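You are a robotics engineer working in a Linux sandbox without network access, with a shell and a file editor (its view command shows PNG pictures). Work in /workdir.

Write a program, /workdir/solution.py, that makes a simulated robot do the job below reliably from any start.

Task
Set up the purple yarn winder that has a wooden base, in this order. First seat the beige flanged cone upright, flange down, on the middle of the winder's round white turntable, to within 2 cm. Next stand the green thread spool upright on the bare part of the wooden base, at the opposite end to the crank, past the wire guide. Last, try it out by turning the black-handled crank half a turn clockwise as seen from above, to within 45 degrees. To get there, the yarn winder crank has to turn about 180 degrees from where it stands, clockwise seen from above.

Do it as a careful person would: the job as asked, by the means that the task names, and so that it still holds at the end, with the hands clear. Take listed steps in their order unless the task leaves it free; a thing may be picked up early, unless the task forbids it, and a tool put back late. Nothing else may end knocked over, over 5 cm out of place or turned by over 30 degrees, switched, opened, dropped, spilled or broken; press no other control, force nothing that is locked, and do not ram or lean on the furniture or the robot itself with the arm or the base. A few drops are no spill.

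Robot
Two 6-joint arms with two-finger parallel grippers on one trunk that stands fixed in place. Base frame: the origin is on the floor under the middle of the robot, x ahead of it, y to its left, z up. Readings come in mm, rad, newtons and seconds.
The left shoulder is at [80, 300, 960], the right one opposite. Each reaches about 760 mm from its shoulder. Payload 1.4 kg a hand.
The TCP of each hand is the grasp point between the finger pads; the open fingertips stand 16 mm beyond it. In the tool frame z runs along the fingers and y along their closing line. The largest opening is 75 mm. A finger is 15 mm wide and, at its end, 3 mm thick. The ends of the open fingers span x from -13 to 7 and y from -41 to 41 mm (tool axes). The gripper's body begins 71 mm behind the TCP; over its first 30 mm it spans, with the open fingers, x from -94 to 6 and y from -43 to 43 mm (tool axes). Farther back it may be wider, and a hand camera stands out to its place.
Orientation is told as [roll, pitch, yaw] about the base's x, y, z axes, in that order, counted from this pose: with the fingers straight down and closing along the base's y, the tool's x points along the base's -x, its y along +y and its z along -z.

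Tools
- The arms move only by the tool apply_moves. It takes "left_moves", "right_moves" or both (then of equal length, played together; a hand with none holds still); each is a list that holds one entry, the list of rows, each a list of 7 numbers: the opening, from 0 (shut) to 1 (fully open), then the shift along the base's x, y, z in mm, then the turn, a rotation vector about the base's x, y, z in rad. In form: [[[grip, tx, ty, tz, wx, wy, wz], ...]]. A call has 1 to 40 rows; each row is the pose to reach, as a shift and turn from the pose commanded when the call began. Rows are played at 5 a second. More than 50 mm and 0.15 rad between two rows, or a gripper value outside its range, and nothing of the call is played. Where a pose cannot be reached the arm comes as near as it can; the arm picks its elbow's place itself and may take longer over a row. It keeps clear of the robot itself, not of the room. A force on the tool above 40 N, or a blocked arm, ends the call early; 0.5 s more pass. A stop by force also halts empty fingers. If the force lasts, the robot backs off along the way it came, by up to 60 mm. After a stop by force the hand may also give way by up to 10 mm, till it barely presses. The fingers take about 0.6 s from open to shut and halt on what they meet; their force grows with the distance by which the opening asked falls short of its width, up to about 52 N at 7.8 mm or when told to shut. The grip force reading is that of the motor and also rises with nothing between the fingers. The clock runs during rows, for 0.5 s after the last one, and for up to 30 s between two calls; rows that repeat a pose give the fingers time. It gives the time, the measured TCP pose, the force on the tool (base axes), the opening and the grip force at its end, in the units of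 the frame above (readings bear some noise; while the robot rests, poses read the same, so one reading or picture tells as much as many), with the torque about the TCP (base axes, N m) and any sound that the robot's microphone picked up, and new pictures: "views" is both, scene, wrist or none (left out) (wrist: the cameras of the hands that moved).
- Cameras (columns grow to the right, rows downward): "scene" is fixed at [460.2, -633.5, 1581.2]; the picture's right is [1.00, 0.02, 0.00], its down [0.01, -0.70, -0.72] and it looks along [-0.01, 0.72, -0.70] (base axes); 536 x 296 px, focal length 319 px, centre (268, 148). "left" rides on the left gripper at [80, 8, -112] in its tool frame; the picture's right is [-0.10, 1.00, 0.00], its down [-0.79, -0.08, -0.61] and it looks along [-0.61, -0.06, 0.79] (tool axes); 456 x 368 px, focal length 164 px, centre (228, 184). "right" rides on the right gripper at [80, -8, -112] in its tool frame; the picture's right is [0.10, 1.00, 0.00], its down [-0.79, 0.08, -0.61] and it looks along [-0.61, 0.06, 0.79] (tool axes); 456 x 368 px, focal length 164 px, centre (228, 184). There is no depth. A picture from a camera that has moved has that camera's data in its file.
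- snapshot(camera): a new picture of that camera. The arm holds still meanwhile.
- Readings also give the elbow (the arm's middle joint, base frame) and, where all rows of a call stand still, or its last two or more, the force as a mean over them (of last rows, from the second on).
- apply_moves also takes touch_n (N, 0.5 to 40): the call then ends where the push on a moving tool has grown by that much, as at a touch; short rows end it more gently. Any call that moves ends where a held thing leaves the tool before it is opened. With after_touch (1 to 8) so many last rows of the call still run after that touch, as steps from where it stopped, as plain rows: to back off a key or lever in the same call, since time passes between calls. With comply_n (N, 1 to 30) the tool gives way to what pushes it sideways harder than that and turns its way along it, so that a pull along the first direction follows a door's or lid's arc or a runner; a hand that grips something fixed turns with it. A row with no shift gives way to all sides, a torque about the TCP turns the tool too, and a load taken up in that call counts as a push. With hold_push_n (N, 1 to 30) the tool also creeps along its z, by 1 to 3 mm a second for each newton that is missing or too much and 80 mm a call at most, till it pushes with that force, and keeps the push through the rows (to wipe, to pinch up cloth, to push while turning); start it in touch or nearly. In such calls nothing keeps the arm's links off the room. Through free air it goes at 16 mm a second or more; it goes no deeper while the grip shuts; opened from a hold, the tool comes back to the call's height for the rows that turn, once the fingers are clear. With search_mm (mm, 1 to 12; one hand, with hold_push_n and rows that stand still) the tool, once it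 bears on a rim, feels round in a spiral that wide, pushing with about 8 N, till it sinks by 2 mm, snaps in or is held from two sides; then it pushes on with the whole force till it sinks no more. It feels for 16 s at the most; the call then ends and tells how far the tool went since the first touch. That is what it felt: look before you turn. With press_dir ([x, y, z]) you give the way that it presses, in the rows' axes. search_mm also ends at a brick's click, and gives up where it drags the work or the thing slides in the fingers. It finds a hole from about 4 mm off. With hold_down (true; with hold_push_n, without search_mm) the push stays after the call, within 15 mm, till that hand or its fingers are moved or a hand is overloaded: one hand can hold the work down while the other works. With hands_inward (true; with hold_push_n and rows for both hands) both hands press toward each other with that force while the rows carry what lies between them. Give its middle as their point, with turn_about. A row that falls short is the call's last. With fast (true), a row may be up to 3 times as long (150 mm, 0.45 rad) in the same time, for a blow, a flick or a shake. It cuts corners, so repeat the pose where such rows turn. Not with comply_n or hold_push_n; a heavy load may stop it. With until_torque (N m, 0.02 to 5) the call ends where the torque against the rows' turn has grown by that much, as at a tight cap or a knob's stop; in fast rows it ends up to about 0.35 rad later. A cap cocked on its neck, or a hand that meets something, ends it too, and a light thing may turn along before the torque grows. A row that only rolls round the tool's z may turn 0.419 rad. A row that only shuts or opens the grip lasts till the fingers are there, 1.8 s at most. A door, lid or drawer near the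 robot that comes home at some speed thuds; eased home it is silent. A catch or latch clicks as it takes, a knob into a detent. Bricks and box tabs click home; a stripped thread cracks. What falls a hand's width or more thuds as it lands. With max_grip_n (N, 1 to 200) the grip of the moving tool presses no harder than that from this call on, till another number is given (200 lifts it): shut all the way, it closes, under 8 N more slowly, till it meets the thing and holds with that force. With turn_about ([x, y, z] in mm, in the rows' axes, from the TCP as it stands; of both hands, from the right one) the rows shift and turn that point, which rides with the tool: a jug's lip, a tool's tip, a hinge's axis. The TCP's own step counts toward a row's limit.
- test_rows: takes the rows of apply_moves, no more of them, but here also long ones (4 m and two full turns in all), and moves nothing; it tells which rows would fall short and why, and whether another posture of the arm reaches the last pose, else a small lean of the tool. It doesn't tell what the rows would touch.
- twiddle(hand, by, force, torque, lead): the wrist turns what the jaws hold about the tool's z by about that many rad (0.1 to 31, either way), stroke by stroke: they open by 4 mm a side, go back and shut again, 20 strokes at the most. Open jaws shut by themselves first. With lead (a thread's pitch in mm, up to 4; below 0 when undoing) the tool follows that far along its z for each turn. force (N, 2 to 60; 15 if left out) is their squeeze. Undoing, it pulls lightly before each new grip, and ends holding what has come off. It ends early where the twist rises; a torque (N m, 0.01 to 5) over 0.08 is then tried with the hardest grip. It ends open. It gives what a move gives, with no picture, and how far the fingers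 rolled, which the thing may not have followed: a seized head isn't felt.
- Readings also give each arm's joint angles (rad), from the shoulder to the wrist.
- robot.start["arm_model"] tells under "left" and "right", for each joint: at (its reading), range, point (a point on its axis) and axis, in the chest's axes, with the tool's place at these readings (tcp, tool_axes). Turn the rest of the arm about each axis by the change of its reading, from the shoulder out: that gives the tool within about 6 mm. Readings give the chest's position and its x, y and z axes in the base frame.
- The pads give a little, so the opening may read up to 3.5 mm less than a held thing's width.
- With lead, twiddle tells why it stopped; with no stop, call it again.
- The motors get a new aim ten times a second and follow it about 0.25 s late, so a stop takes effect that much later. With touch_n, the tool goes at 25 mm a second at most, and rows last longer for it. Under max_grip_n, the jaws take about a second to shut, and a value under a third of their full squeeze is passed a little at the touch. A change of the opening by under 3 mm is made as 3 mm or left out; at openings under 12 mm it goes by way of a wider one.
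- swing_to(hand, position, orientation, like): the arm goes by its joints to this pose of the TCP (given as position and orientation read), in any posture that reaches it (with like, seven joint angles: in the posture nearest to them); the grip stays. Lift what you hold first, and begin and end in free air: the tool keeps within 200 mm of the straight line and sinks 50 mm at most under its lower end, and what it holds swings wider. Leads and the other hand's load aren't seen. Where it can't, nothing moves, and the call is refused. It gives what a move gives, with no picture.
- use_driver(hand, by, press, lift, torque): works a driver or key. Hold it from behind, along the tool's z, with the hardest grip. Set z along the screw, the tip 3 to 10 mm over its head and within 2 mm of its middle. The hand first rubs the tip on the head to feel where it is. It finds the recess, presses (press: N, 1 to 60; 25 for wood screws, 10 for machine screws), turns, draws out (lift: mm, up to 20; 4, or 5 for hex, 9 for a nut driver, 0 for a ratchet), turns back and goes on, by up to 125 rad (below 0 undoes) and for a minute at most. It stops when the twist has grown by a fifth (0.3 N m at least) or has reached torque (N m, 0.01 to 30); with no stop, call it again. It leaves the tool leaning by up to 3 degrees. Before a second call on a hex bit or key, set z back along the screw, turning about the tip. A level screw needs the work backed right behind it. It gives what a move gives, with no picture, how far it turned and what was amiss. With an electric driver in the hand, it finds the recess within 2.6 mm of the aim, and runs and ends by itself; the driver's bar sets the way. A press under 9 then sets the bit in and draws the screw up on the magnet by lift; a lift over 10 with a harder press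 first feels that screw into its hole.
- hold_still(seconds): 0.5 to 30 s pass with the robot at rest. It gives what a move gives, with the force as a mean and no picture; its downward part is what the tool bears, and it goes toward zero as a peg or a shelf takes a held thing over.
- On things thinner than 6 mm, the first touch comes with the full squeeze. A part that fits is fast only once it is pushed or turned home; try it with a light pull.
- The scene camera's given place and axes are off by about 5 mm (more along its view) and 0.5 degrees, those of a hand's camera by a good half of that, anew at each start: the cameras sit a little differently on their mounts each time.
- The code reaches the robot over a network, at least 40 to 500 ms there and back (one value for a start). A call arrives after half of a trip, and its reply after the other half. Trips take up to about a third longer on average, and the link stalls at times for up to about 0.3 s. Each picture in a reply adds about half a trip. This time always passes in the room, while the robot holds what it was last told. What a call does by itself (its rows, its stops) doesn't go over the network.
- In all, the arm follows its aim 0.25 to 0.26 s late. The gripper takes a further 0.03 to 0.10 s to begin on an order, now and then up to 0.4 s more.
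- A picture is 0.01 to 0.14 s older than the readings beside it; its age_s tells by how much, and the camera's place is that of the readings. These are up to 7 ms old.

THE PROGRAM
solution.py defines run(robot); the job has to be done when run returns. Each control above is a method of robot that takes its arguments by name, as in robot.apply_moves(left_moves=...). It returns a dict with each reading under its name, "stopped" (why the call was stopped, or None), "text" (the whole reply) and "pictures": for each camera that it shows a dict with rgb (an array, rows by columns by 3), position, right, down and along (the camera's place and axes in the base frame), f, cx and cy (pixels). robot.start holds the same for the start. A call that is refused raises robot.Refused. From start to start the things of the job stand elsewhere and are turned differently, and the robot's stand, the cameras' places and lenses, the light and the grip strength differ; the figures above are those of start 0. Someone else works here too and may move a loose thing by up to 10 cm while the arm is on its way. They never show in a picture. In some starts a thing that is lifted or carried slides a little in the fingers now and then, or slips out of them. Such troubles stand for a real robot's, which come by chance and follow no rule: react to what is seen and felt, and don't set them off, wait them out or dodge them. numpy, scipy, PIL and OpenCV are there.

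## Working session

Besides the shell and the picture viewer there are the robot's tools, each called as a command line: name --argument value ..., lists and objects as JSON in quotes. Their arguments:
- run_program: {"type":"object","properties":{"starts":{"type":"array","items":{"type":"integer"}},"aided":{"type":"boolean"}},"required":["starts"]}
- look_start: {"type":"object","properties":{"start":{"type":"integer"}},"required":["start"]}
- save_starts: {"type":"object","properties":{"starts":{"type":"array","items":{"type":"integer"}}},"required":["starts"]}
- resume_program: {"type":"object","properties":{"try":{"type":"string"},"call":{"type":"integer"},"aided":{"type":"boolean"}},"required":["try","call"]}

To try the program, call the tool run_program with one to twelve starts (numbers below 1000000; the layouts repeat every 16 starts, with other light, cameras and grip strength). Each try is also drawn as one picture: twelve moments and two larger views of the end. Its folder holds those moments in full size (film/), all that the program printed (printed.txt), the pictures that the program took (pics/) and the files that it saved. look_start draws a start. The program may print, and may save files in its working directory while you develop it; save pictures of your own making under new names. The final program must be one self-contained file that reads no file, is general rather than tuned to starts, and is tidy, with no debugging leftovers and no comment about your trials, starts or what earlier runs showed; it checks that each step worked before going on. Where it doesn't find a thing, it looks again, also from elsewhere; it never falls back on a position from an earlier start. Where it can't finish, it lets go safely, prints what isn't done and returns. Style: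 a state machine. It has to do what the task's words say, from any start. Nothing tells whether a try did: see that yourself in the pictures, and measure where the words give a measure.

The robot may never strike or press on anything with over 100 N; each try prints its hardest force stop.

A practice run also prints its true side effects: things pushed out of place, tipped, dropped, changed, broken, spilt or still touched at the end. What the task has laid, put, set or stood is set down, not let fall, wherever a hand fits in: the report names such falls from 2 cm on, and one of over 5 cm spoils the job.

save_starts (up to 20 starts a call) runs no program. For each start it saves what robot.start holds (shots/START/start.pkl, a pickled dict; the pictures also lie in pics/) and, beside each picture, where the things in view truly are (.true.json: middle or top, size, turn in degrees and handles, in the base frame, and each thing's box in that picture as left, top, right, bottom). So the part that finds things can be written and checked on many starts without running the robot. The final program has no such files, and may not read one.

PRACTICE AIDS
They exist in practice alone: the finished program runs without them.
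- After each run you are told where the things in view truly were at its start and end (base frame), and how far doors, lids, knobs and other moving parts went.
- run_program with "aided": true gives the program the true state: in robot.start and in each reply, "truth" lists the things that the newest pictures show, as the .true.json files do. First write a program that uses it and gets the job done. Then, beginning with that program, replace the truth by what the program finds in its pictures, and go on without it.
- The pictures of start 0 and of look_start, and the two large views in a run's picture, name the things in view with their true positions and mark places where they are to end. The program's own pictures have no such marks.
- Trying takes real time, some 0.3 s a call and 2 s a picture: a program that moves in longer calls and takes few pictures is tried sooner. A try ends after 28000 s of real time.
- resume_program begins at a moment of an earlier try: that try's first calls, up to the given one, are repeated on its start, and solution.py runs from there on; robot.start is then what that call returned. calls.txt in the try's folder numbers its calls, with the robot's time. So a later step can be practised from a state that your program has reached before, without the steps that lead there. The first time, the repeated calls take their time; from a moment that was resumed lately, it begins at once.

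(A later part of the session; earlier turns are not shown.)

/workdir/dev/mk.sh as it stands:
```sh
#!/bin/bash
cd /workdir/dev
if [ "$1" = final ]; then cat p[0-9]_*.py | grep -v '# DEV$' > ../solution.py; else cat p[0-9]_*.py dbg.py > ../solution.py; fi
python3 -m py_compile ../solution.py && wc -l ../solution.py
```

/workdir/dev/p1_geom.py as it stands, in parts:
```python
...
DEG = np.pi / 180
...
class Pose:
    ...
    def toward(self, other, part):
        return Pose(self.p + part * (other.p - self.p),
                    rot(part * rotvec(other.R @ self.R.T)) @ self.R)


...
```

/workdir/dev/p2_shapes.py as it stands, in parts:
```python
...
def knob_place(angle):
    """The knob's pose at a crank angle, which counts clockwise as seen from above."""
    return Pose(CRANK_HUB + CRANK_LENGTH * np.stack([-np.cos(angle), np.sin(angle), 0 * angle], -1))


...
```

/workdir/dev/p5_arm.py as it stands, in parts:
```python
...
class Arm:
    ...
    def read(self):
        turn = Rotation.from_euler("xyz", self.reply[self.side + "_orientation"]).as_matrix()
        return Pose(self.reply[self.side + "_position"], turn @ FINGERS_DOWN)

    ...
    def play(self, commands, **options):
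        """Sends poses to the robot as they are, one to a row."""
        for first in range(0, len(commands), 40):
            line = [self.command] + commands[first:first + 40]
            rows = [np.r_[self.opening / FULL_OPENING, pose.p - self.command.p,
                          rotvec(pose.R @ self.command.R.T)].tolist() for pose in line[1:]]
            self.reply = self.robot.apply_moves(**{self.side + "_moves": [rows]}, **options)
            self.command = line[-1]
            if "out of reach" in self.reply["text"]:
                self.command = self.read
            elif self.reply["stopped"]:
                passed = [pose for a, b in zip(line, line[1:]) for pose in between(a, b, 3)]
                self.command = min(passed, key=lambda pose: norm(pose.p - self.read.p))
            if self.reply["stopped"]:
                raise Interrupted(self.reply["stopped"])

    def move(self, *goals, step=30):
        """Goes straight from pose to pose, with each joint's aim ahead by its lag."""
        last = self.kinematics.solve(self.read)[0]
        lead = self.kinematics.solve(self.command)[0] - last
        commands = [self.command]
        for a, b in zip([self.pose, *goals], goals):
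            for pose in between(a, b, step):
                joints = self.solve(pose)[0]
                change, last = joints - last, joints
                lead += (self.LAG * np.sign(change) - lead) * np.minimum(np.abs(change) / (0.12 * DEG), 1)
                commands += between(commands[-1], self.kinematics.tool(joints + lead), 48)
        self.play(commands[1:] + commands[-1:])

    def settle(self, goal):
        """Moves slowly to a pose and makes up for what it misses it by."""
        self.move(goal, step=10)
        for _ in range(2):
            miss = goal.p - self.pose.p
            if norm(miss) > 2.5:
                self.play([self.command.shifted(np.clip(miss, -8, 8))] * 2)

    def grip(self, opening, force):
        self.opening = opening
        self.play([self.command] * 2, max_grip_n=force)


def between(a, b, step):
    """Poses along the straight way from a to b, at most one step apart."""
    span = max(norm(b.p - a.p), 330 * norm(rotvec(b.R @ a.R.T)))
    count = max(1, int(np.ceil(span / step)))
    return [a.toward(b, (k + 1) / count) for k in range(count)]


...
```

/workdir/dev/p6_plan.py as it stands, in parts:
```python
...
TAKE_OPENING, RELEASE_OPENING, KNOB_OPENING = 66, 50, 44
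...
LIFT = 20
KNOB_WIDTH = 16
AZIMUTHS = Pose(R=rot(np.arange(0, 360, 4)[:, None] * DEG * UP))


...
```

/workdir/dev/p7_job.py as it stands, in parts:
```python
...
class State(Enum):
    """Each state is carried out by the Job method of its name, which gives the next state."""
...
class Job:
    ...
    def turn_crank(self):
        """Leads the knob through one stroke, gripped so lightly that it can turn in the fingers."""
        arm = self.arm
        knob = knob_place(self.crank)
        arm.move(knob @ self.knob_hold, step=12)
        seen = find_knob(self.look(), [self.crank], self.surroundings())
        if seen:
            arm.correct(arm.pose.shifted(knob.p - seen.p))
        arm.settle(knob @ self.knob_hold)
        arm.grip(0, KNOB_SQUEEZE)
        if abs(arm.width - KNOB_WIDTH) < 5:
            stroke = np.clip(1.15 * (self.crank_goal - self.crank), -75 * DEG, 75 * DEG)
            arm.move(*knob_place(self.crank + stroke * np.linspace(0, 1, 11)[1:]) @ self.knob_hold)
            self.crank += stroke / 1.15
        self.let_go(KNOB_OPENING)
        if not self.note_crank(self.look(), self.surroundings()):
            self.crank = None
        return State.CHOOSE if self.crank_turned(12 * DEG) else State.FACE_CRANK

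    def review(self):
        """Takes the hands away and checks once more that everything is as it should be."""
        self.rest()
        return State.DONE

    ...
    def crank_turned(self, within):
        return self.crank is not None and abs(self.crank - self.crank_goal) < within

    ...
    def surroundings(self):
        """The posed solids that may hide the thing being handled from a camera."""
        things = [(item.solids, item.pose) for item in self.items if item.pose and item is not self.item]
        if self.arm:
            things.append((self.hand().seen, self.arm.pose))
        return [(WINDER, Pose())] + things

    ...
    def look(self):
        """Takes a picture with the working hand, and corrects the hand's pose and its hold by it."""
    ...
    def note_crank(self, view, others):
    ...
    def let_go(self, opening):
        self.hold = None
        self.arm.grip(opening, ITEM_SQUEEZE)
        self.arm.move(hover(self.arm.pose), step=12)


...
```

```bash
cd /workdir/runs/006_start0 && grep -- '->' dbg.txt | cut -c1-150 | uniq -c | tail -70
```

```text
      1   -> CHOOSE [ -38. -360.   -0.]t0 [   4. -258.    0.]t0 cr-0 TRUE [ -37. -358.    0.]t0 [   5. -258.    0.]t0 cr-0.0 W[611.  64. 878.]
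      1   -> APPROACH [ -38. -360.   -0.]t0 [   4. -258.    0.]t0 cr-0 TRUE [ -37. -358.    0.]t0 [   5. -258.    0.]t0 cr-0.0 W[611.  64. 878.]
      1   -> GRASP [ -37. -360.    0.]t0 [   4. -258.    0.]t0 cr-0 TRUE [ -37. -358.    0.]t0 [   5. -258.    0.]t0 cr-0.0 W[611.  64. 878.]
      1   -> CARRY [ -38. -360.    0.]t0 [   4. -258.    0.]t0 cr-0 TRUE [ -37. -359.    0.]t0 [   5. -258.    0.]t0 cr-0.0 W[611.  64. 878.]
      1   -> SET_DOWN [ -38. -360.    0.]t0 [   4. -258.    0.]t0 cr-0 TRUE [ -55. -209.   18.]t3 [   5. -258.    0.]t0 cr-0.0 W[611.  64. 878.]
      1   -> CHOOSE [ -53. -205.    0.]t0 [   4. -258.    0.]t0 cr-0 TRUE [ -51. -204.    0.]t0 [   5. -258.    0.]t0 cr-0.0 W[611.  64. 878.]
      1   -> APPROACH [ -53. -205.    0.]t0 [   4. -258.    0.]t0 cr-0 TRUE [ -51. -204.    0.]t0 [   5. -258.    0.]t0 cr-0.0 W[611.  64. 878.]
      1   -> GRASP [ -50. -205.    0.]t0 [   4. -258.    0.]t0 cr-0 TRUE [ -51. -204.    0.]t0 [   5. -258.    0.]t0 cr-0.0 W[611.  64. 878.]
      1   -> CARRY [ -51. -206.    0.]t0 [   4. -258.    0.]t0 cr-0 TRUE [ -51. -204.    0.]t0 [   5. -258.    0.]t0 cr-0.0 W[611.  64. 878.]
      1   -> SET_DOWN [ -51. -206.    0.]t0 [   4. -258.    0.]t0 cr-0 TRUE [-0. 17. 85.]t2 [   5. -258.    0.]t0 cr-0.0 W[611.  64. 878.]
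      1   -> CHOOSE [ 3. 14. 68.]t0 [   4. -258.    0.]t0 cr-0 TRUE [-0. 17. 68.]t0 [   5. -258.    0.]t0 cr0.1 W[611.  64. 878.]
      1   -> APPROACH [ 3. 14. 68.]t0 [   4. -258.    0.]t0 cr-0 TRUE [-0. 17. 68.]t0 [   5. -258.    0.]t0 cr0.1 W[611.  64. 878.]
      1   -> GRASP [ 3. 14. 68.]t0 [   4. -260.    0.]t0 cr-0 TRUE [-0. 17. 68.]t0 [   5. -258.    0.]t0 cr0.1 W[611.  64. 878.]
      1   -> CARRY [ 3. 14. 68.]t0 [   4. -258.    0.]t0 cr-0 TRUE [-0. 17. 68.]t0 [   5. -258.    0.]t0 cr0.1 W[611.  64. 878.]
      1   -> SET_DOWN [ 3. 14. 68.]t0 [   4. -258.    0.]t0 cr-0 TRUE [-0. 17. 68.]t0 [  -1. -118.   32.]t1 cr0.1 W[611.  64. 878.]
      1   -> CHOOSE [ 3. 14. 68.]t0 [   1. -112.   16.]t0 cr-0 TRUE [-0. 17. 68.]t0 [   1. -111.   16.]t0 cr0.1 W[611.  64. 878.]
      1   -> FACE_CRANK [ 3. 14. 68.]t0 [   1. -112.   16.]t0 cr-0 TRUE [-0. 17. 68.]t0 [   1. -111.   16.]t0 cr0.1 W[611.  64. 878.]
      1   -> TURN_CRANK [ 3. 14. 68.]t0 [   1. -112.   16.]t0 cr1 TRUE [-0. 17. 68.]t0 [   1. -111.   16.]t0 cr0.1 W[611.  64. 878.]
      1   -> FACE_CRANK [ 3. 14. 68.]t0 [   1. -112.   16.]t0 cr60 TRUE [ 1. 14. 68.]t0 [   1. -111.   16.]t0 cr59.9 W[611.  64. 878.]
      1   -> TURN_CRANK [ 3. 14. 68.]t0 [   1. -112.   16.]t0 cr61 TRUE [ 1. 14. 68.]t0 [   1. -111.   16.]t0 cr59.9 W[611.  64. 878.]
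      1   -> FACE_CRANK [ 3. 14. 68.]t0 [   1. -112.   16.]t0 cr61 TRUE [ 2. 14. 68.]t0 [   1. -111.   16.]t0 cr59.6 W[611.  64. 878.]
      1   -> TURN_CRANK [ 3. 14. 68.]t0 [   1. -112.   16.]t0 cr61 TRUE [ 2. 14. 68.]t0 [   1. -111.   16.]t0 cr59.6 W[611.  64. 878.]
      1   -> FACE_CRANK [ 3. 14. 68.]t0 [   1. -112.   16.]t0 cr120 TRUE [-2. 15. 68.]t0 [   1. -111.   16.]t0 cr121.5 W[611.  64. 878.]
      1   -> TURN_CRANK [ 3. 14. 68.]t0 [   1. -112.   16.]t0 cr120 TRUE [-2. 15. 68.]t0 [   1. -111.   16.]t0 cr121.5 W[611.  64. 878.]
      1   -> FACE_CRANK [ 3. 14. 68.]t0 [   1. -112.   16.]t0 cr162 TRUE [-0. 16. 68.]t0 [   1. -111.   16.]t0 cr162.5 W[611.  64. 878.]
      1   -> TURN_CRANK [ 3. 14. 68.]t0 [   1. -112.   16.]t0 cr161 TRUE [-0. 16. 68.]t0 [   1. -111.   16.]t0 cr162.5 W[611.  64. 878.]
      1   -> FACE_CRANK [ 3. 14. 68.]t0 [   1. -112.   16.]t0 cr161 TRUE [-0. 16. 68.]t0 [   1. -111.   16.]t0 cr162.0 W[611.  64. 878.]
      1   -> TURN_CRANK [ 3. 14. 68.]t0 [   1. -112.   16.]t0 cr161 TRUE [-0. 16. 68.]t0 [   1. -111.   16.]t0 cr162.0 W[611.  64. 878.]
      1   -> FACE_CRANK [ 3. 14. 68.]t0 [   1. -112.   16.]t0 cr164 TRUE [-0. 16. 68.]t0 [   1. -111.   16.]t0 cr165.2 W[611.  64. 878.]
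      1   -> TURN_CRANK [ 3. 14. 68.]t0 [   1. -112.   16.]t0 cr164 TRUE [-0. 16. 68.]t0 [   1. -111.   16.]t0 cr165.2 W[611.  64. 878.]
      1   -> FACE_CRANK [ 3. 14. 68.]t0 [   1. -112.   16.]t0 cr166 TRUE [-0. 16. 68.]t0 [   1. -111.   16.]t0 cr166.4 W[611.  64. 878.]
      1   -> TURN_CRANK [ 3. 14. 68.]t0 [   1. -112.   16.]t0 cr166 TRUE [-0. 16. 68.]t0 [   1. -111.   16.]t0 cr166.4 W[611.  64. 878.]
      1   -> FACE_CRANK [ 3. 14. 68.]t0 [   1. -112.   16.]t0 cr164 TRUE [-0. 17. 68.]t0 [   1. -111.   16.]t0 cr164.7 W[611.  64. 878.]
      1   -> TURN_CRANK [ 3. 14. 68.]t0 [   1. -112.   16.]t0 cr163 TRUE [-0. 17. 68.]t0 [   1. -111.   16.]t0 cr164.7 W[611.  64. 878.]
      1   -> FACE_CRANK [ 3. 14. 68.]t0 [   1. -112.   16.]t0 cr163 TRUE [-1. 17. 68.]t0 [   1. -111.   16.]t0 cr164.1 W[611.  64. 878.]
      1   -> TURN_CRANK [ 3. 14. 68.]t0 [   1. -112.   16.]t0 cr163 TRUE [-1. 17. 68.]t0 [   1. -111.   16.]t0 cr164.1 W[611.  64. 878.]
      1   -> FACE_CRANK [ 3. 14. 68.]t0 [   1. -112.   16.]t0 cr162 TRUE [-1. 17. 68.]t0 [   1. -111.   16.]t0 cr162.9 W[611.  64. 878.]
      1   -> TURN_CRANK [ 3. 14. 68.]t0 [   1. -112.   16.]t0 cr162 TRUE [-1. 17. 68.]t0 [   1. -111.   16.]t0 cr162.9 W[611.  64. 878.]
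      1   -> FACE_CRANK [ 3. 14. 68.]t0 [   1. -112.   16.]t0 cr162 TRUE [-1. 17. 68.]t0 [   1. -111.   16.]t0 cr163.1 W[611.  64. 878.]
      1   -> TURN_CRANK [ 3. 14. 68.]t0 [   1. -112.   16.]t0 cr162 TRUE [-1. 17. 68.]t0 [   1. -111.   16.]t0 cr163.1 W[611.  64. 878.]
      1   -> FACE_CRANK [ 3. 14. 68.]t0 [   1. -112.   16.]t0 cr165 TRUE [-0. 17. 68.]t0 [   1. -111.   16.]t0 cr166.0 W[611.  64. 878.]
      1   -> TURN_CRANK [ 3. 14. 68.]t0 [   1. -112.   16.]t0 cr165 TRUE [-0. 17. 68.]t0 [   1. -111.   16.]t0 cr166.0 W[611.  64. 878.]
      1   -> FACE_CRANK [ 3. 14. 68.]t0 [   1. -112.   16.]t0 cr163 TRUE [-0. 17. 68.]t0 [   1. -111.   16.]t0 cr164.3 W[611.  64. 878.]
      1   -> TURN_CRANK [ 3. 14. 68.]t0 [   1. -112.   16.]t0 cr163 TRUE [-0. 17. 68.]t0 [   1. -111.   16.]t0 cr164.3 W[611.  64. 878.]
      1   -> FACE_CRANK [ 3. 14. 68.]t0 [   1. -112.   16.]t0 cr162 TRUE [-1. 17. 68.]t0 [   1. -111.   16.]t0 cr163.2 W[611.  64. 878.]
      1   -> TURN_CRANK [ 3. 14. 68.]t0 [   1. -112.   16.]t0 cr162 TRUE [-1. 17. 68.]t0 [   1. -111.   16.]t0 cr163.2 W[611.  64. 878.]
      1   -> FACE_CRANK [ 3. 14. 68.]t0 [   1. -112.   16.]t0 cr164 TRUE [-0. 17. 68.]t0 [   1. -111.   16.]t0 cr164.9 W[611.  64. 878.]
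      1   -> TURN_CRANK [ 3. 14. 68.]t0 [   1. -112.   16.]t0 cr164 TRUE [-0. 17. 68.]t0 [   1. -111.   16.]t0 cr164.9 W[611.  64. 878.]
      1   -> FACE_CRANK [ 3. 14. 68.]t0 [   1. -112.   16.]t0 cr163 TRUE [-0. 17. 68.]t0 [   1. -111.   16.]t0 cr164.0 W[611.  64. 878.]
      1   -> TURN_CRANK [ 3. 14. 68.]t0 [   1. -112.   16.]t0 cr163 TRUE [-0. 17. 68.]t0 [   1. -111.   16.]t0 cr164.0 W[611.  64. 878.]
      1   -> FACE_CRANK [ 3. 14. 68.]t0 [   1. -112.   16.]t0 cr164 TRUE [-0. 17. 68.]t0 [   1. -111.   16.]t0 cr165.5 W[611.  64. 878.]
      1   -> TURN_CRANK [ 3. 14. 68.]t0 [   1. -112.   16.]t0 cr164 TRUE [-0. 17. 68.]t0 [   1. -111.   16.]t0 cr165.5 W[611.  64. 878.]
      1   -> FACE_CRANK [ 3. 14. 68.]t0 [   1. -112.   16.]t0 cr162 TRUE [-1. 17. 68.]t0 [   1. -111.   16.]t0 cr162.7 W[611.  64. 878.]
      1   -> TURN_CRANK [ 3. 14. 68.]t0 [   1. -112.   16.]t0 cr162 TRUE [-1. 17. 68.]t0 [   1. -111.   16.]t0 cr162.7 W[611.  64. 878.]
      1   -> FACE_CRANK [ 3. 14. 68.]t0 [   1. -112.   16.]t0 cr163 TRUE [-0. 17. 68.]t0 [   1. -111.   16.]t0 cr163.9 W[611.  64. 878.]
      1   -> TURN_CRANK [ 3. 14. 68.]t0 [   1. -112.   16.]t0 cr163 TRUE [-0. 17. 68.]t0 [   1. -111.   16.]t0 cr163.9 W[611.  64. 878.]
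      1   -> FACE_CRANK [ 3. 14. 68.]t0 [   1. -112.   16.]t0 cr167 TRUE [-0. 17. 68.]t0 [   1. -111.   16.]t0 cr168.0 W[611.  64. 878.]
      1   -> TURN_CRANK [ 3. 14. 68.]t0 [   1. -112.   16.]t0 cr167 TRUE [-0. 17. 68.]t0 [   1. -111.   16.]t0 cr168.0 W[611.  64. 878.]
      1   -> FACE_CRANK [ 3. 14. 68.]t0 [   1. -112.   16.]t0 cr164 TRUE [-0. 17. 68.]t0 [   1. -111.   16.]t0 cr165.2 W[611.  64. 878.]
      1   -> TURN_CRANK [ 3. 14. 68.]t0 [   1. -112.   16.]t0 cr164 TRUE [-0. 17. 68.]t0 [   1. -111.   16.]t0 cr165.2 W[611.  64. 878.]
      1   -> FACE_CRANK [ 3. 14. 68.]t0 [   1. -112.   16.]t0 cr164 TRUE [-0. 17. 68.]t0 [   1. -111.   16.]t0 cr165.3 W[611.  64. 878.]
      1   -> TURN_CRANK [ 3. 14. 68.]t0 [   1. -112.   16.]t0 cr164 TRUE [-0. 17. 68.]t0 [   1. -111.   16.]t0 cr165.3 W[611.  64. 878.]
      1   -> FACE_CRANK [ 3. 14. 68.]t0 [   1. -112.   16.]t0 cr163 TRUE [-0. 17. 68.]t0 [   1. -111.   16.]t0 cr164.2 W[611.  64. 878.]
      1   -> TURN_CRANK [ 3. 14. 68.]t0 [   1. -112.   16.]t0 cr163 TRUE [-0. 17. 68.]t0 [   1. -111.   16.]t0 cr164.2 W[611.  64. 878.]
      1   -> FACE_CRANK [ 3. 14. 68.]t0 [   1. -112.   16.]t0 cr163 TRUE [-0. 17. 68.]t0 [   1. -111.   16.]t0 cr164.0 W[611.  64. 878.]
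      1   -> DONE [ 3. 14. 68.]t0 [   1. -112.   16.]t0 cr163 TRUE [-0. 17. 68.]t0 [   1. -111.   16.]t0 cr164.0 W[611.  64. 878.]
```

```bash
cd /workdir/runs/006_start0 && sed 's/array//g' dbg.txt | cut -c1-130 | sed -n '128,200p' | grep -v -- '->'
```

```text
    #81 118.8 left rows5 at [-88.9 116.9 162.1] h-10 t50 w43.5 F[-5.1, 1.2, -1.1]  
    #82 track_winder  (([ 0. , -1.3,  0.8]), ([-0.1, -0.2,  0. ])) share=0.95 
    #82 find_knob  [-43.7 110.6  -1. ] share=0.86 
TURN_CRANK
    #83 121.3 left rows8 at [-48.6 112.3  95.5] h-10 t50 w43.5 F[-3.7, 1.6, 0.8]  
    #84 track_winder  (([ 0.4, -0. , -2.9]), ([-0.1, -0.7, -0.3])) share=0.83 
    #84 find_knob  [-45.  110.7   0.5] share=0.96 
    #85 122.5 left rows2 at [-48.9 111.1  93.4] h-10 t50 w43.5 F[4.9, -0.8, 0.8]  
    #86 123.6 left rows2 at [-49.1 111.   93.6] h-10 t50 w43.5 F[-0.4, 0.0, -2.6]  
    #87 124.6 left rows2 at [-46.8 110.6 100.2] h-10 t50 w43.5 F[-0.1, 0.2, -2.2]  
    #88 127.9 left rows2 at [-47.  110.4 101.9] h-10 t50 w15.8 F[-0.9, -0.1, -0.6]  
    #89 130.9 left rows11 at [-15.5 149.7  99.7] h-11 t50 w14.9 F[-1.3, -1.0, 0.9]  
    #90 132.1 left rows2 at [-15.2 150.5  99.4] h-11 t50 w44.1 F[-3.4, 0.1, -0.2]  
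    #91 134.3 left rows8 at [-56.9 157.6 162.2] h-11 t50 w44.1 F[0.6, -0.5, -2.9]  
    #92 track_winder  (([-0.5,  1.1,  2.6]), ([ 0.5,  0.6, -0.1])) share=0.90 
    #92 find_knob  [-23.1 150.3  -0.8] share=0.95 
FACE_CRANK
    #93 135.7 left rows2 at [-67.3 155.8 162.6] h-10 t50 w44.1 F[5.8, 0.3, 3.1]  
    #94 track_winder  (([-0.3, -2.4,  0.1]), ([-0.1,  0.2, -0. ])) share=0.91 
    #94 find_knob  [-22.  150.1  -1.1] share=0.93 
TURN_CRANK
    #95 138.2 left rows8 at [-24.7 149.6  98.1] h-10 t50 w44.1 F[-3.8, 0.6, 0.2]  
    #96 track_winder  (([ 0.8, -0.5, -0.9]), ([-0.2, -0.2, -0.1])) share=0.92 
    #96 find_knob  [-22.5 150.3  -0.2] share=0.84 
    #97 139.4 left rows2 at [-23.9 149.8  98.4] h-10 t50 w44.1 F[1.2, -0.1, 2.4]  
    #98 145.2 left rows2 at [-26.6 148.3  95.8] h-11 t49 w21.2 F[-2.1, 1.0, 2.8]  
    #99 146.6 left rows2 at [-26.5 148.8  95.8] h-11 t49 w44.3 F[-0.3, -0.2, 1.3]  
    #100 148.8 left rows8 at [-67.3 156.4 160.7] h-11 t49 w44.3 F[2.9, -1.0, 0.1]  
    #101 track_winder  (([0.7, 1.6, 1.5]), ([0.2, 0.1, 0.2])) share=0.91 
    #101 find_knob  [-22.5 150.1  -1.2] share=0.95 
FACE_CRANK
    #102 150.2 left rows2 at [-66.3 156.5 161.3] h-10 t50 w44.3 F[4.1, -1.1, 0.5]  
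    #103 track_winder  (([-0.2, -0.1,  0.5]), ([-0. ,  0.1,  0.1])) share=0.91 
    #103 find_knob  [-22.4 150.   -1.3] share=0.95 
TURN_CRANK
    #104 152.7 left rows8 at [-24.6 149.2  97.4] h-10 t50 w44.3 F[-3.6, 0.8, -0.2]  
    #105 track_winder  (([ 0.5, -2.6, -1.2]), ([-0.1, -0.2, -0.3])) share=0.90 
    #105 find_knob  [-22.2 150.4  -0.6] share=0.83 
    #106 153.9 left rows2 at [-23.7 150.2  98.1] h-10 t50 w44.3 F[4.1, -1.0, 1.0]  
    #107 157.2 left rows2 at [-23.8 150.   97.3] h-10 t50 w16.0 F[2.8, 0.8, 0.9]  
    #108 160.0 left rows11 at [ 27.5 146.3  97.3] h-9 t49 w15.8 F[-7.1, 2.5, -0.2]  
    #109 161.2 left rows2 at [ 29.1 143.2  96.9] h-10 t50 w43.9 F[-8.9, 1.7, -2.3]  
    #110 163.3 left rows8 at [-10.  150.4 157.8] h-10 t49 w43.9 F[0.2, 0.2, -3.2]  
    #111 track_winder  (([1.1, 1.1, 2.2]), ([-0.1,  0.4, -0.1])) share=0.89 
    #111 find_knob  [ 22.6 149.5  -0.8] share=0.94 
FACE_CRANK
    #112 164.7 left rows2 at [-19.4 156.6 161.7] h-10 t50 w43.9 F[3.9, -0.5, 3.0]  
    #113 track_winder  (([ 0.5,  0.7, -0.4]), ([0.1, 0.2, 0.1])) share=0.90 
    #113 find_knob  [ 22.8 149.5  -0.5] share=0.93 
TURN_CRANK
    #114 167.2 left rows8 at [ 18.8 147.8  96.5] h-10 t50 w43.9 F[-5.4, 1.9, -1.1]  
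    #115 track_winder  (([-0.6, -3.5, -1.4]), ([ 0. , -0.4, -0. ])) share=0.84 
    #115 find_knob  [ 23.1 150.2   0.1] share=0.84 
    #116 168.4 left rows2 at [ 20.5 149.5  97.8] h-10 t50 w43.9 F[4.4, 0.3, 0.9]  
    #117 171.6 left rows2 at [ 20.8 148.9  94.5] h-10 t50 w16.0 F[2.7, -0.6, -0.4]  
    #118 174.4 left rows11 at [ 45.7 120.5  95.6] h-6 t50 w15.5 F[-4.4, 4.3, 0.3]  
    #119 175.6 left rows2 at [ 42.7 107.7  95.1] h-9 t50 w43.7 F[-5.5, 1.9, -1.5]  
    #120 177.8 left rows8 at [  1.9 115.9 155.9] h-9 t49 w43.7 F[-1.6, -0.4, -4.2]  
    #121 track_winder  (([-1.5, -0.1,  2.2]), ([-0.2,  0.2, -0.1])) share=0.88 
    #121 find_knob  [ 43.1 124.1  -0.6] share=0.90 
FACE_CRANK
    #122 179.2 left rows2 at [ -1.  132.5 162.1] h-10 t50 w43.7 F[6.0, -2.5, 1.8]  
    #123 track_winder  (([0.2, 1.5, 0.1]), ([0.2, 0.1, 0.4])) share=0.90 
    #123 find_knob  [ 42.9 124.4  -0.9] share=0.90 
```

```bash
cd /workdir/dev && cat > ed.py <<'E'
class Ed:
    def __init__(s,f): s.f='/workdir/dev/'+f;s.s=open(s.f).read()
    def rep(s,a,b,n=1):
        assert a in s.s,a
        s.s=s.s.replace(a,b) if n==0 else s.s.replace(a,b,n);open(s.f,'w').write(s.s);return s
    def span(s,a,b,new):
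        i=s.s.index(a);j=s.s.index(b,i) if b else len(s.s);s.s=s.s[:i]+new+s.s[j:];open(s.f,'w').write(s.s);return s
E
python3 - <<'E'
from ed import Ed
e=Ed('p7_job.py')
e.span("        if abs(arm.width - KNOB_WIDTH) < 5:","    def review",'''        if arm.width > KNOB_WIDTH / 2:
            stroke = np.clip(self.crank_goal - self.crank, -62 * DEG, 62 * DEG)
            angles = self.crank + np.linspace(0, stroke + np.sign(stroke) * CRANK_LAG, 11)[1:]
            arm.move(*knob_place(angles) @ self.knob_hold)
            self.crank += stroke
        self.let_go(KNOB_OPENING)
        if not self.note_crank(self.look(), self.surroundings()):
            self.crank = None
            return State.FACE_CRANK
        return State.CHOOSE if self.crank_turned(15 * DEG) else State.TURN_CRANK

''')
Ed('p6_plan.py').rep("KNOB_WIDTH = 16\n","KNOB_WIDTH = 16\nCRANK_LAG = 16 * DEG  # by which the crank trails the aim of the soft arm\n")
Ed('p5_arm.py').rep('''        self.opening = opening
        self.play([self.command] * 2, max_grip_n=force)''','''        """Works the fingers, with the arm eased off so that it neither creeps nor springs on."""
        self.opening = opening
        self.play(between(self.command, self.command.toward(self.read, 0.7), 48) * 2, max_grip_n=force)''')
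Ed('p5_arm.py').rep("self.play(between(self.command, self.command.toward(self.read, 0.7), 48) * 2, max_grip_n=force)","self.play(between(self.command, self.command.toward(self.read, 0.7), 48), max_grip_n=force)").rep('''        for first in range(0, len(commands), 40):''','''        commands = commands + commands[-1:]
        for first in range(0, len(commands), 40):''').rep("self.play(commands[1:] + commands[-1:])","self.play(commands[1:])").rep("8))] * 2)","8))])")
E
cat > sm.sh <<'E'
#!/bin/bash
# compact summary of runs
for d in "$@"; do echo "== $d: $(tail -2 $d/printed.txt | tr '\n' ' ')"; grep -E '^[A-Z_]+$' $d/dbg.txt | sed 's/CHOOSE/./;s/APPROACH/A/;s/GRASP/G/;s/CARRY/C/;s/SET_DOWN/S/;s/FACE_CRANK/F/;s/TURN_CRANK/T/' | tr '\n' ' '; echo; head -n -2 $d/printed.txt | cut -c1-200; grep -c OUT $d/dbg.txt; done
E
chmod +x sm.sh; ./mk.sh
```

```text
1222 ../solution.py
```

run_program --starts '[1,2,3,4,5,6]' --aided true

```text
start 1: the program ran to its end; ended at 309 s after 202 calls; force stops 0; side effects: none; picture: runs/007_start1/film.png
truly, at the start (base frame, mm): yarn cone middle [632.0, -201.0, 909.0], turned 10.0 degrees; yarn winder spindle top [665.0, 155.0, 942.0], turned -179.0 degrees; thread spool middle [787.0, -261.0, 902.0], turned 64.0 degrees; yarn winder's yarn stand top [668.0, 30.0, 890.0], turned -179.0 degrees; yarn winder crank middle [632.0, 249.0, 959.0], turned to -0.0 degrees (shut 0.0, open 360.0); tumble dryer start button middle [574.0, -238.0, 754.0], slid to -0.0 (shut 0.0, open 2.0); tumble dryer power button middle [571.0, -133.0, 754.0], slid to -0.0 (shut 0.0, open 2.0); tumble dryer water tank middle [637.0, 207.0, 762.0], slid to 0.0 (shut 0.0, open 200.0); yarn winder middle [665.0, 140.0, 946.0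], turned -179.0 degrees; yarn winder spindle middle [665.0, 155.0, 939.0], turned to -0.0 degrees (shut 0.0, open 360.0); washing machine soap drawer middle [682.0, -435.0, 764.0], slid to 0.0 (shut 0.0, open 200.0); tumble dryer program dial middle [559.0, 22.0, 770.0], turned to -0.0 degrees (shut 0.0, open 315.0); stain brush middle [681.0, -500.0, 891.0], turned -89.0 degrees; washing machine program dial middle [595.0, -617.0, 770.0], turned to -0.0 degrees (shut 0.0, open 315.0); flannel middle [735.0, 510.0, 877.0], its own corners [[867.0, 647.0, 877.0], [607.0, 644.0, 877.0], [607.0, 381.0, 877.0], [867.0, 384.0, 877.0]], 100% lying open
truly, at the end (base frame, mm): yarn cone middle [632.0, -201.0, 909.0], turned 10.0 degrees; yarn winder spindle top [665.0, 155.0, 942.0], turned -179.0 degrees; thread spool middle [787.0, -261.0, 902.0], turned 64.0 degrees; yarn winder's yarn stand top [668.0, 30.0, 890.0], turned -179.0 degrees; yarn winder crank middle [632.0, 249.0, 959.0], turned to -0.0 degrees (shut 0.0, open 360.0); stain brush middle [681.0, -500.0, 891.0], turned -89.0 degrees; yarn winder spindle middle [665.0, 155.0, 939.0], turned to -0.0 degrees (shut 0.0, open 360.0); tumble dryer start button middle [574.0, -238.0, 754.0], slid to -0.0 (shut 0.0, open 2.0); yarn winder middle [665.0, 140.0, 946.0], turned -179.0 degrees; flannel middle [735.0, 510.0, 877.0], its own corners [[867.0, 647.0, 877.0], [607.0, 644.0, 877.0], [607.0, 381.0, 877.0], [867.0, 384.0, 877.0]], 100% lying open; washing machine program dial middle [595.0, -617.0, 770.0], turned to -0.0 degrees (shut 0.0, open 315.0); sponge middle [684.0, -650.0, 890.0]; washing machine soap drawer middle [682.0, -435.0, 764.0], slid to 0.0 (shut 0.0, open 200.0); tumble dryer water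 tank middle [637.0, 207.0, 762.0], slid to 0.0 (shut 0.0, open 200.0)
truly, parts that move: yarn winder crank turns from 0 (shut) to 360 (open) degrees: -0 at the start, -0 to -0 on the way, -0 at the end; tumble dryer start button slides from 0 (shut) to 2 (open) mm: -0 at the start, -0 to -0 on the way, -0 at the end; tumble dryer power button slides from 0 (shut) to 2 (open) mm: -0 at the start, -0 to -0 on the way, -0 at the end; tumble dryer water tank slides from 0 (shut) to 200 (open) mm: 0 at the start, 0 to 0 on the way, 0 at the end; yarn winder spindle turns from 0 (shut) to 360 (open) degrees: -0 at the start, -0 to -0 on the way, -0 at the end; washing machine soap drawer slides from 0 (shut) to 200 (open) mm: 0 at the start, 0 to 0 on the way, 0 at the end; tumble dryer program dial turns from 0 (shut) to 315 (open) degrees: -0 at the start, -0 to -0 on the way, -0 at the end; washing machine program dial turns from 0 (shut) to 315 (open) degrees: -0 at the start, -0 to -0 on the way, -0 at the end
Not done: the cone is not in place; the spool is not in place; the crank has not made its half turn
est [ -45. -346.    0.]t0 [ 112. -403.    0.]t0 cr-1 calls 202 t 309.4

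start 2: the program ran to its end; ended at 304 s after 228 calls; force stops 0; side effects: none; picture: runs/007_start2/film.png
truly, at the start (base frame, mm): yarn cone middle [478.0, -202.0, 922.0], turned 169.0 degrees; yarn winder spindle top [619.0, 59.0, 955.0], turned 174.0 degrees; thread spool middle [615.0, -206.0, 915.0], turned -171.0 degrees; yarn winder's yarn stand top [605.0, -65.0, 903.0], turned 174.0 degrees; yarn winder crank middle [599.0, 157.0, 972.0], turned to -0.0 degrees (shut 0.0, open 360.0); tumble dryer start button middle [475.0, -317.0, 768.0], slid to -0.0 (shut 0.0, open 2.0); tumble dryer program dial middle [496.0, -58.0, 784.0], turned to -0.0 degrees (shut 0.0, open 315.0); tumble dryer water tank middle [599.0, 115.0, 776.0], slid to 0.0 (shut 0.0, open 200.0); washing machine soap drawer middle [556.0, -527.0, 777.0], slid to 0.0 (shut 0.0, open 200.0); yarn winder middle [617.0, 44.0, 959.0], turned 174.0 degrees; stain brush middle [545.0, -592.0, 904.0], turned -96.0 degrees; yarn winder spindle middle [619.0, 59.0, 952.0], turned to -0.0 degrees (shut 0.0, open 360.0); flannel middle [736.0, 402.0, 890.0], its own corners [[887.0, 519.0, 890.0], [629.0, 552.0, 890.0], [592.0, 292.0, 890.0], [850.0, 259.0, 890.0]], 100% lying open; bar of laundry soap middle [707.0, -580.0, 901.0], turned -96.0 degrees
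truly, at the end (base frame, mm): yarn cone middle [618.0, 61.0, 990.0], turned 168.0 degrees; yarn winder spindle top [619.0, 59.0, 955.0], turned 174.0 degrees; thread spool middle [615.0, -206.0, 915.0], turned -171.0 degrees; yarn winder's yarn stand top [605.0, -65.0, 903.0], turned 174.0 degrees; yarn winder crank middle [599.0, 157.0, 972.0], turned to -0.0 degrees (shut 0.0, open 360.0); stain brush middle [545.0, -592.0, 904.0], turned -96.0 degrees; tumble dryer start button middle [475.0, -317.0, 768.0], slid to -0.0 (shut 0.0, open 2.0); washing machine soap drawer middle [556.0, -527.0, 777.0], slid to 0.0 (shut 0.0, open 200.0); tumble dryer power button middle [487.0, -213.0, 768.0], slid to -0.0 (shut 0.0, open 2.0); sponge middle [528.0, -741.0, 904.0]; washing machine program dial middle [444.0, -696.0, 784.0], turned to -0.0 degrees (shut 0.0, open 315.0); flannel middle [736.0, 402.0, 890.0], its own corners [[887.0, 519.0, 890.0], [629.0, 552.0, 890.0], [592.0, 292.0, 890.0], [850.0, 259.0, 890.0]], 100% lying open; bar of laundry soap middle [707.0, -580.0, 901.0], turned -96.0 degrees; yarn winder spindle middle [619.0, 59.0, 952.0], turned to -0.1 degrees (shut 0.0, open 360.0)
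truly, parts that move: yarn winder crank turns from 0 (shut) to 360 (open) degrees: -0 at the start, -0 to -0 on the way, -0 at the end; tumble dryer start button slides from 0 (shut) to 2 (open) mm: -0 at the start, -0 to -0 on the way, -0 at the end; tumble dryer program dial turns from 0 (shut) to 315 (open) degrees: -0 at the start, -0 to -0 on the way, -0 at the end; tumble dryer water tank slides from 0 (shut) to 200 (open) mm: 0 at the start, 0 to 0 on the way, 0 at the end; washing machine soap drawer slides from 0 (shut) to 200 (open) mm: 0 at the start, 0 to 0 on the way, 0 at the end; yarn winder spindle turns from 0 (shut) to 360 (open) degrees: -0 at the start, -0.1 to -0 on the way, -0.1 at the end; washing machine program dial turns from 0 (shut) to 315 (open) degrees: -0 at the start, -0 to -0 on the way, -0 at the end; tumble dryer power button slides from 0 (shut) to 2 (open) mm: -0 at the start, -0 to -0 on the way, -0 at the end
Not done: the spool is not in place; the crank has not made its half turn
est [ 0. 16. 68.]t0 [  34. -240.    0.]t0 cr-0 calls 228 t 304.4

start 3: the program ran to its end; ended at 348 s after 208 calls; force stops 0; side effects: none; picture: runs/007_start3/film.png
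truly, at the start (base frame, mm): yarn cone middle [626.0, -179.0, 924.0], turned -115.0 degrees; yarn winder spindle top [617.0, 45.0, 957.0], turned 178.0 degrees; thread spool middle [621.0, -352.0, 917.0], turned 59.0 degrees; yarn winder's yarn stand top [612.0, -80.0, 905.0], turned 178.0 degrees; yarn winder crank middle [589.0, 141.0, 974.0], turned to -0.0 degrees (shut 0.0, open 360.0); tumble dryer start button middle [503.0, -328.0, 770.0], slid to -0.0 (shut 0.0, open 2.0); tumble dryer power button middle [506.0, -223.0, 770.0], slid to -0.0 (shut 0.0, open 2.0); tumble dryer program dial middle [504.0, -68.0, 786.0], turned to -0.0 degrees (shut 0.0, open 315.0); tumble dryer water tank middle [593.0, 112.0, 778.0], slid to 0.0 (shut 0.0, open 200.0); washing machine soap drawer middle [599.0, -531.0, 779.0], slid to 0.0 (shut 0.0, open 200.0); yarn winder middle [616.0, 30.0, 961.0], turned 178.0 degrees; flannel middle [709.0, 408.0, 892.0], its own corners [[850.0, 537.0, 892.0], [590.0, 550.0, 892.0], [573.0, 288.0, 892.0], [833.0, 274.0, 892.0]], 100% lying open; yarn winder spindle middle [617.0, 45.0, 954.0], turned to -0.0 degrees (shut 0.0, open 360.0); stain brush middle [593.0, -597.0, 906.0], turned -92.0 degrees
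truly, at the end (base frame, mm): yarn cone middle [626.0, -179.0, 924.0], turned -115.0 degrees; yarn winder spindle top [617.0, 45.0, 957.0], turned 178.0 degrees; thread spool middle [621.0, -352.0, 917.0], turned 59.0 degrees; yarn winder's yarn stand top [612.0, -80.0, 905.0], turned 178.0 degrees; yarn winder crank middle [589.0, 141.0, 974.0], turned to -0.0 degrees (shut 0.0, open 360.0); stain brush middle [593.0, -597.0, 906.0], turned -92.0 degrees; tumble dryer start button middle [503.0, -328.0, 770.0], slid to -0.0 (shut 0.0, open 2.0); tumble dryer power button middle [506.0, -223.0, 770.0], slid to -0.0 (shut 0.0, open 2.0); flannel middle [709.0, 408.0, 892.0], its own corners [[850.0, 537.0, 892.0], [590.0, 550.0, 892.0], [573.0, 288.0, 892.0], [833.0, 274.0, 892.0]], 100% lying open; washing machine soap drawer middle [599.0, -531.0, 779.0], slid to 0.0 (shut 0.0, open 200.0); washing machine program dial middle [501.0, -709.0, 786.0], turned to -0.0 degrees (shut 0.0, open 315.0); sponge middle [588.0, -747.0, 906.0]
truly, parts that move: yarn winder crank turns from 0 (shut) to 360 (open) degrees: -0 at the start, -0 to -0 on the way, -0 at the end; tumble dryer start button slides from 0 (shut) to 2 (open) mm: -0 at the start, -0 to -0 on the way, -0 at the end; tumble dryer power button slides from 0 (shut) to 2 (open) mm: -0 at the start, -0 to -0 on the way, -0 at the end; tumble dryer program dial turns from 0 (shut) to 315 (open) degrees: -0 at the start, -0 to -0 on the way, -0 at the end; tumble dryer water tank slides from 0 (shut) to 200 (open) mm: 0 at the start, 0 to 0 on the way, 0 at the end; washing machine soap drawer slides from 0 (shut) to 200 (open) mm: 0 at the start, 0 to 0 on the way, 0 at the end; yarn winder spindle turns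 from 0 (shut) to 360 (open) degrees: -0 at the start, -0 to -0 on the way, -0 at the end; washing machine program dial turns from 0 (shut) to 315 (open) degrees: -0 at the start, -0 to -0 on the way, -0 at the end
Not done: the cone is not in place; the spool is not in place; the crank has not made its half turn
est [  18. -209.    0.]t0 [  20. -381.    0.]t0 cr1 calls 208 t 348.3

start 4: the program ran to its end; ended at 207 s after 102 calls; force stops 0; side effects: none; picture: runs/007_start4/film.png
truly, at the start (base frame, mm): yarn cone middle [174.0, -627.0, 918.0], turned 16.0 degrees; yarn winder spindle top [497.0, -385.0, 951.0], turned 134.0 degrees; thread spool middle [334.0, -725.0, 911.0], turned 88.0 degrees; yarn winder's yarn stand top [407.0, -472.0, 899.0], turned 134.0 degrees; yarn winder crank middle [544.0, -297.0, 968.0], turned to -0.0 degrees (shut 0.0, open 360.0); stain brush middle [38.0, -828.0, 900.0], turned -136.0 degrees; bar of laundry soap middle [158.0, -934.0, 897.0], turned -136.0 degrees; sponge middle [-70.0, -932.0, 900.0]
truly, at the end (base frame, mm): yarn cone middle [174.0, -627.0, 918.0], turned 16.0 degrees; yarn winder spindle top [497.0, -385.0, 951.0], turned 134.0 degrees; thread spool middle [334.0, -725.0, 911.0], turned 88.0 degrees; yarn winder's yarn stand top [407.0, -472.0, 899.0], turned 134.0 degrees; yarn winder crank middle [544.0, -297.0, 968.0], turned to -0.0 degrees (shut 0.0, open 360.0); stain brush middle [38.0, -828.0, 900.0], turned -136.0 degrees; washing machine soap drawer middle [87.0, -784.0, 773.0], slid to 0.0 (shut 0.0, open 200.0); bar of laundry soap middle [158.0, -934.0, 897.0], turned -136.0 degrees; sponge middle [-70.0, -932.0, 900.0]
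truly, parts that move: yarn winder crank turns from 0 (shut) to 360 (open) degrees: -0 at the start, -0 to -0 on the way, -0 at the end; yarn winder spindle turns from 0 (shut) to 360 (open) degrees: -0 at the start, -0 to -0 on the way, -0 at the end; tumble dryer water tank slides from 0 (shut) to 200 (open) mm: 0 at the start, 0 to 0 on the way, 0 at the end; washing machine soap drawer slides from 0 (shut) to 200 (open) mm: 0 at the start, 0 to 0 on the way, 0 at the end
Not done: the cone is not in place; the spool is not in place; the crank has not made its half turn
est [ 50. 142.  16.]t0 [ 132. -336.    0.]t0 cr-0 calls 102 t 207.3

start 5: the program ran to its end; ended at 363 s after 227 calls; force stops 0; side effects: none; picture: runs/007_start5/film.png
truly, at the start (base frame, mm): yarn cone middle [563.0, -200.0, 919.0], turned -82.0 degrees; yarn winder spindle top [602.0, 208.0, 952.0], turned -174.0 degrees; thread spool middle [643.0, -218.0, 912.0], turned 94.0 degrees; yarn winder's yarn stand top [615.0, 84.0, 900.0], turned -174.0 degrees; yarn winder crank middle [562.0, 300.0, 969.0], turned to -0.0 degrees (shut 0.0, open 360.0); tumble dryer water tank middle [569.0, 280.0, 773.0], slid to 0.0 (shut 0.0, open 200.0); yarn winder middle [604.0, 193.0, 956.0], turned -174.0 degrees; tumble dryer start button middle [541.0, -169.0, 765.0], slid to -0.0 (shut 0.0, open 2.0); yarn winder spindle middle [602.0, 208.0, 949.0], turned to -0.0 degrees (shut 0.0, open 360.0); tumble dryer program dial middle [506.0, 89.0, 781.0], turned to -0.0 degrees (shut 0.0, open 315.0); washing machine soap drawer middle [664.0, -357.0, 774.0], slid to 0.0 (shut 0.0, open 200.0); tumble dryer power button middle [530.0, -65.0, 765.0], slid to -0.0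 (shut 0.0, open 2.0); stain brush middle [668.0, -422.0, 901.0], turned -84.0 degrees; washing machine program dial middle [592.0, -546.0, 781.0], turned to -0.0 degrees (shut 0.0, open 315.0); flannel middle [642.0, 589.0, 887.0], its own corners [[764.0, 736.0, 887.0], [505.0, 713.0, 887.0], [525.0, 451.0, 887.0], [784.0, 474.0, 887.0]], 100% lying open; sponge middle [683.0, -572.0, 900.0]
truly, at the end (base frame, mm): yarn cone middle [605.0, 210.0, 987.0], turned -61.0 degrees; yarn winder spindle top [602.0, 208.0, 952.0], turned -174.0 degrees; thread spool middle [643.0, -218.0, 912.0], turned 94.0 degrees; yarn winder's yarn stand top [615.0, 84.0, 900.0], turned -174.0 degrees; yarn winder crank middle [562.0, 300.0, 969.0], turned to -0.0 degrees (shut 0.0, open 360.0); yarn winder spindle middle [602.0, 208.0, 949.0], turned to -0.0 degrees (shut 0.0, open 360.0); stain brush middle [668.0, -422.0, 901.0], turned -84.0 degrees; yarn winder middle [604.0, 193.0, 956.0], turned -174.0 degrees; flannel middle [642.0, 589.0, 887.0], its own corners [[764.0, 736.0, 887.0], [505.0, 713.0, 887.0], [525.0, 451.0, 887.0], [784.0, 474.0, 887.0]], 100% lying open; washing machine program dial middle [592.0, -546.0, 781.0], turned to -0.0 degrees (shut 0.0, open 315.0); sponge middle [683.0, -572.0, 900.0]; washing machine soap drawer middle [664.0, -357.0, 774.0], slid to 0.0 (shut 0.0, open 200.0); tumble dryer start button middle [541.0, -169.0, 765.0], slid to -0.0 (shut 0.0, open 2.0)
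truly, parts that move: yarn winder crank turns from 0 (shut) to 360 (open) degrees: -0 at the start, -0 to -0 on the way, -0 at the end; tumble dryer water tank slides from 0 (shut) to 200 (open) mm: 0 at the start, 0 to 0 on the way, 0 at the end; tumble dryer start button slides from 0 (shut) to 2 (open) mm: -0 at the start, -0 to -0 on the way, -0 at the end; yarn winder spindle turns from 0 (shut) to 360 (open) degrees: -0 at the start, -0 to -0 on the way, -0 at the end; tumble dryer program dial turns from 0 (shut) to 315 (open) degrees: -0 at the start, -0 to -0 on the way, -0 at the end; washing machine soap drawer slides from 0 (shut) to 200 (open) mm: 0 at the start, 0 to 0 on the way, 0 at the end; tumble dryer power button slides from 0 (shut) to 2 (open) mm: -0 at the start, -0 to -0 on the way, -0 at the end; washing machine program dial turns from 0 (shut) to 315 (open) degrees: -0 at the start, -0 to -0 on the way, -0 at the end
Not done: the spool is not in place; the crank has not made its half turn
est [ 3. 16. 68.]t0 [  -6. -422.    0.]t0 cr-0 calls 227 t 362.8

start 6: the program ran to its end; ended at 294 s after 207 calls; force stops 0; side effects: none; picture: runs/007_start6/film.png
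truly, at the start (base frame, mm): yarn cone middle [606.0, -210.0, 924.0], turned 10.0 degrees; yarn winder spindle top [643.0, 146.0, 957.0], turned -176.0 degrees; thread spool middle [710.0, -164.0, 917.0], turned 19.0 degrees; yarn winder's yarn stand top [652.0, 21.0, 905.0], turned -176.0 degrees; yarn winder crank middle [605.0, 238.0, 974.0], turned to -0.0 degrees (shut 0.0, open 360.0); tumble dryer start button middle [569.0, -220.0, 770.0], slid to -0.0 (shut 0.0, open 2.0); tumble dryer water tank middle [611.0, 227.0, 777.0], slid to 0.0 (shut 0.0, open 200.0); tumble dryer power button middle [562.0, -116.0, 770.0], slid to -0.0 (shut 0.0, open 2.0); yarn winder middle [644.0, 131.0, 961.0], turned -176.0 degrees; yarn winder spindle middle [643.0, 146.0, 954.0], turned to -0.0 degrees (shut 0.0, open 360.0); tumble dryer program dial middle [542.0, 38.0, 786.0], turned to -0.0 degrees (shut 0.0, open 315.0); washing machine soap drawer middle [687.0, -412.0, 779.0], slid to 0.0 (shut 0.0, open 200.0); stain brush middle [689.0, -477.0, 906.0], turned -86.0 degrees; washing machine program dial middle [609.0, -598.0, 786.0], turned to -0.0 degrees (shut 0.0, open 315.0); flannel middle [693.0, 535.0, 892.0], its own corners [[819.0, 678.0, 892.0], [560.0, 662.0, 892.0], [572.0, 400.0, 892.0], [832.0, 415.0, 892.0]], 100% lying open; sponge middle [700.0, -627.0, 905.0]
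truly, at the end (base frame, mm): yarn cone middle [606.0, -210.0, 924.0], turned 10.0 degrees; yarn winder spindle top [643.0, 146.0, 957.0], turned -176.0 degrees; thread spool middle [710.0, -164.0, 917.0], turned 19.0 degrees; yarn winder's yarn stand top [652.0, 21.0, 905.0], turned -176.0 degrees; yarn winder crank middle [605.0, 238.0, 974.0], turned to -0.0 degrees (shut 0.0, open 360.0); stain brush middle [689.0, -477.0, 906.0], turned -86.0 degrees; flannel middle [693.0, 535.0, 892.0], its own corners [[819.0, 678.0, 892.0], [560.0, 662.0, 892.0], [572.0, 400.0, 892.0], [832.0, 415.0, 892.0]], 100% lying open; tumble dryer start button middle [569.0, -220.0, 770.0], slid to -0.0 (shut 0.0, open 2.0); yarn winder spindle middle [643.0, 146.0, 954.0], turned to -0.0 degrees (shut 0.0, open 360.0); washing machine program dial middle [609.0, -598.0, 786.0], turned to -0.0 degrees (shut 0.0, open 315.0); yarn winder middle [644.0, 131.0, 961.0], turned -176.0 degrees; tumble dryer water tank middle [611.0, 227.0, 777.0], slid to 0.0 (shut 0.0, open 200.0); sponge middle [700.0, -627.0, 905.0]; washing machine soap drawer middle [687.0, -412.0, 779.0], slid to 0.0 (shut 0.0, open 200.0)
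truly, parts that move: yarn winder crank turns from 0 (shut) to 360 (open) degrees: -0 at the start, -0 to -0 on the way, -0 at the end; tumble dryer start button slides from 0 (shut) to 2 (open) mm: -0 at the start, -0 to -0 on the way, -0 at the end; tumble dryer water tank slides from 0 (shut) to 200 (open) mm: 0 at the start, 0 to 0 on the way, 0 at the end; tumble dryer power button slides from 0 (shut) to 2 (open) mm: -0 at the start, -0 to -0 on the way, -0 at the end; yarn winder spindle turns from 0 (shut) to 360 (open) degrees: -0 at the start, -0 to -0 on the way, -0 at the end; tumble dryer program dial turns from 0 (shut) to 315 (open) degrees: -0 at the start, -0 to -0 on the way, -0 at the end; washing machine soap drawer slides from 0 (shut) to 200 (open) mm: 0 at the start, 0 to 0 on the way, 0 at the end; washing machine program dial turns from 0 (shut) to 315 (open) degrees: -0 at the start, -0 to -0 on the way, -0 at the end
Not done: the cone is not in place; the spool is not in place; the crank has not made its half turn
est [ -67. -341.    0.]t0 [  45. -298.    0.]t0 cr0 calls 207 t 294.1
```

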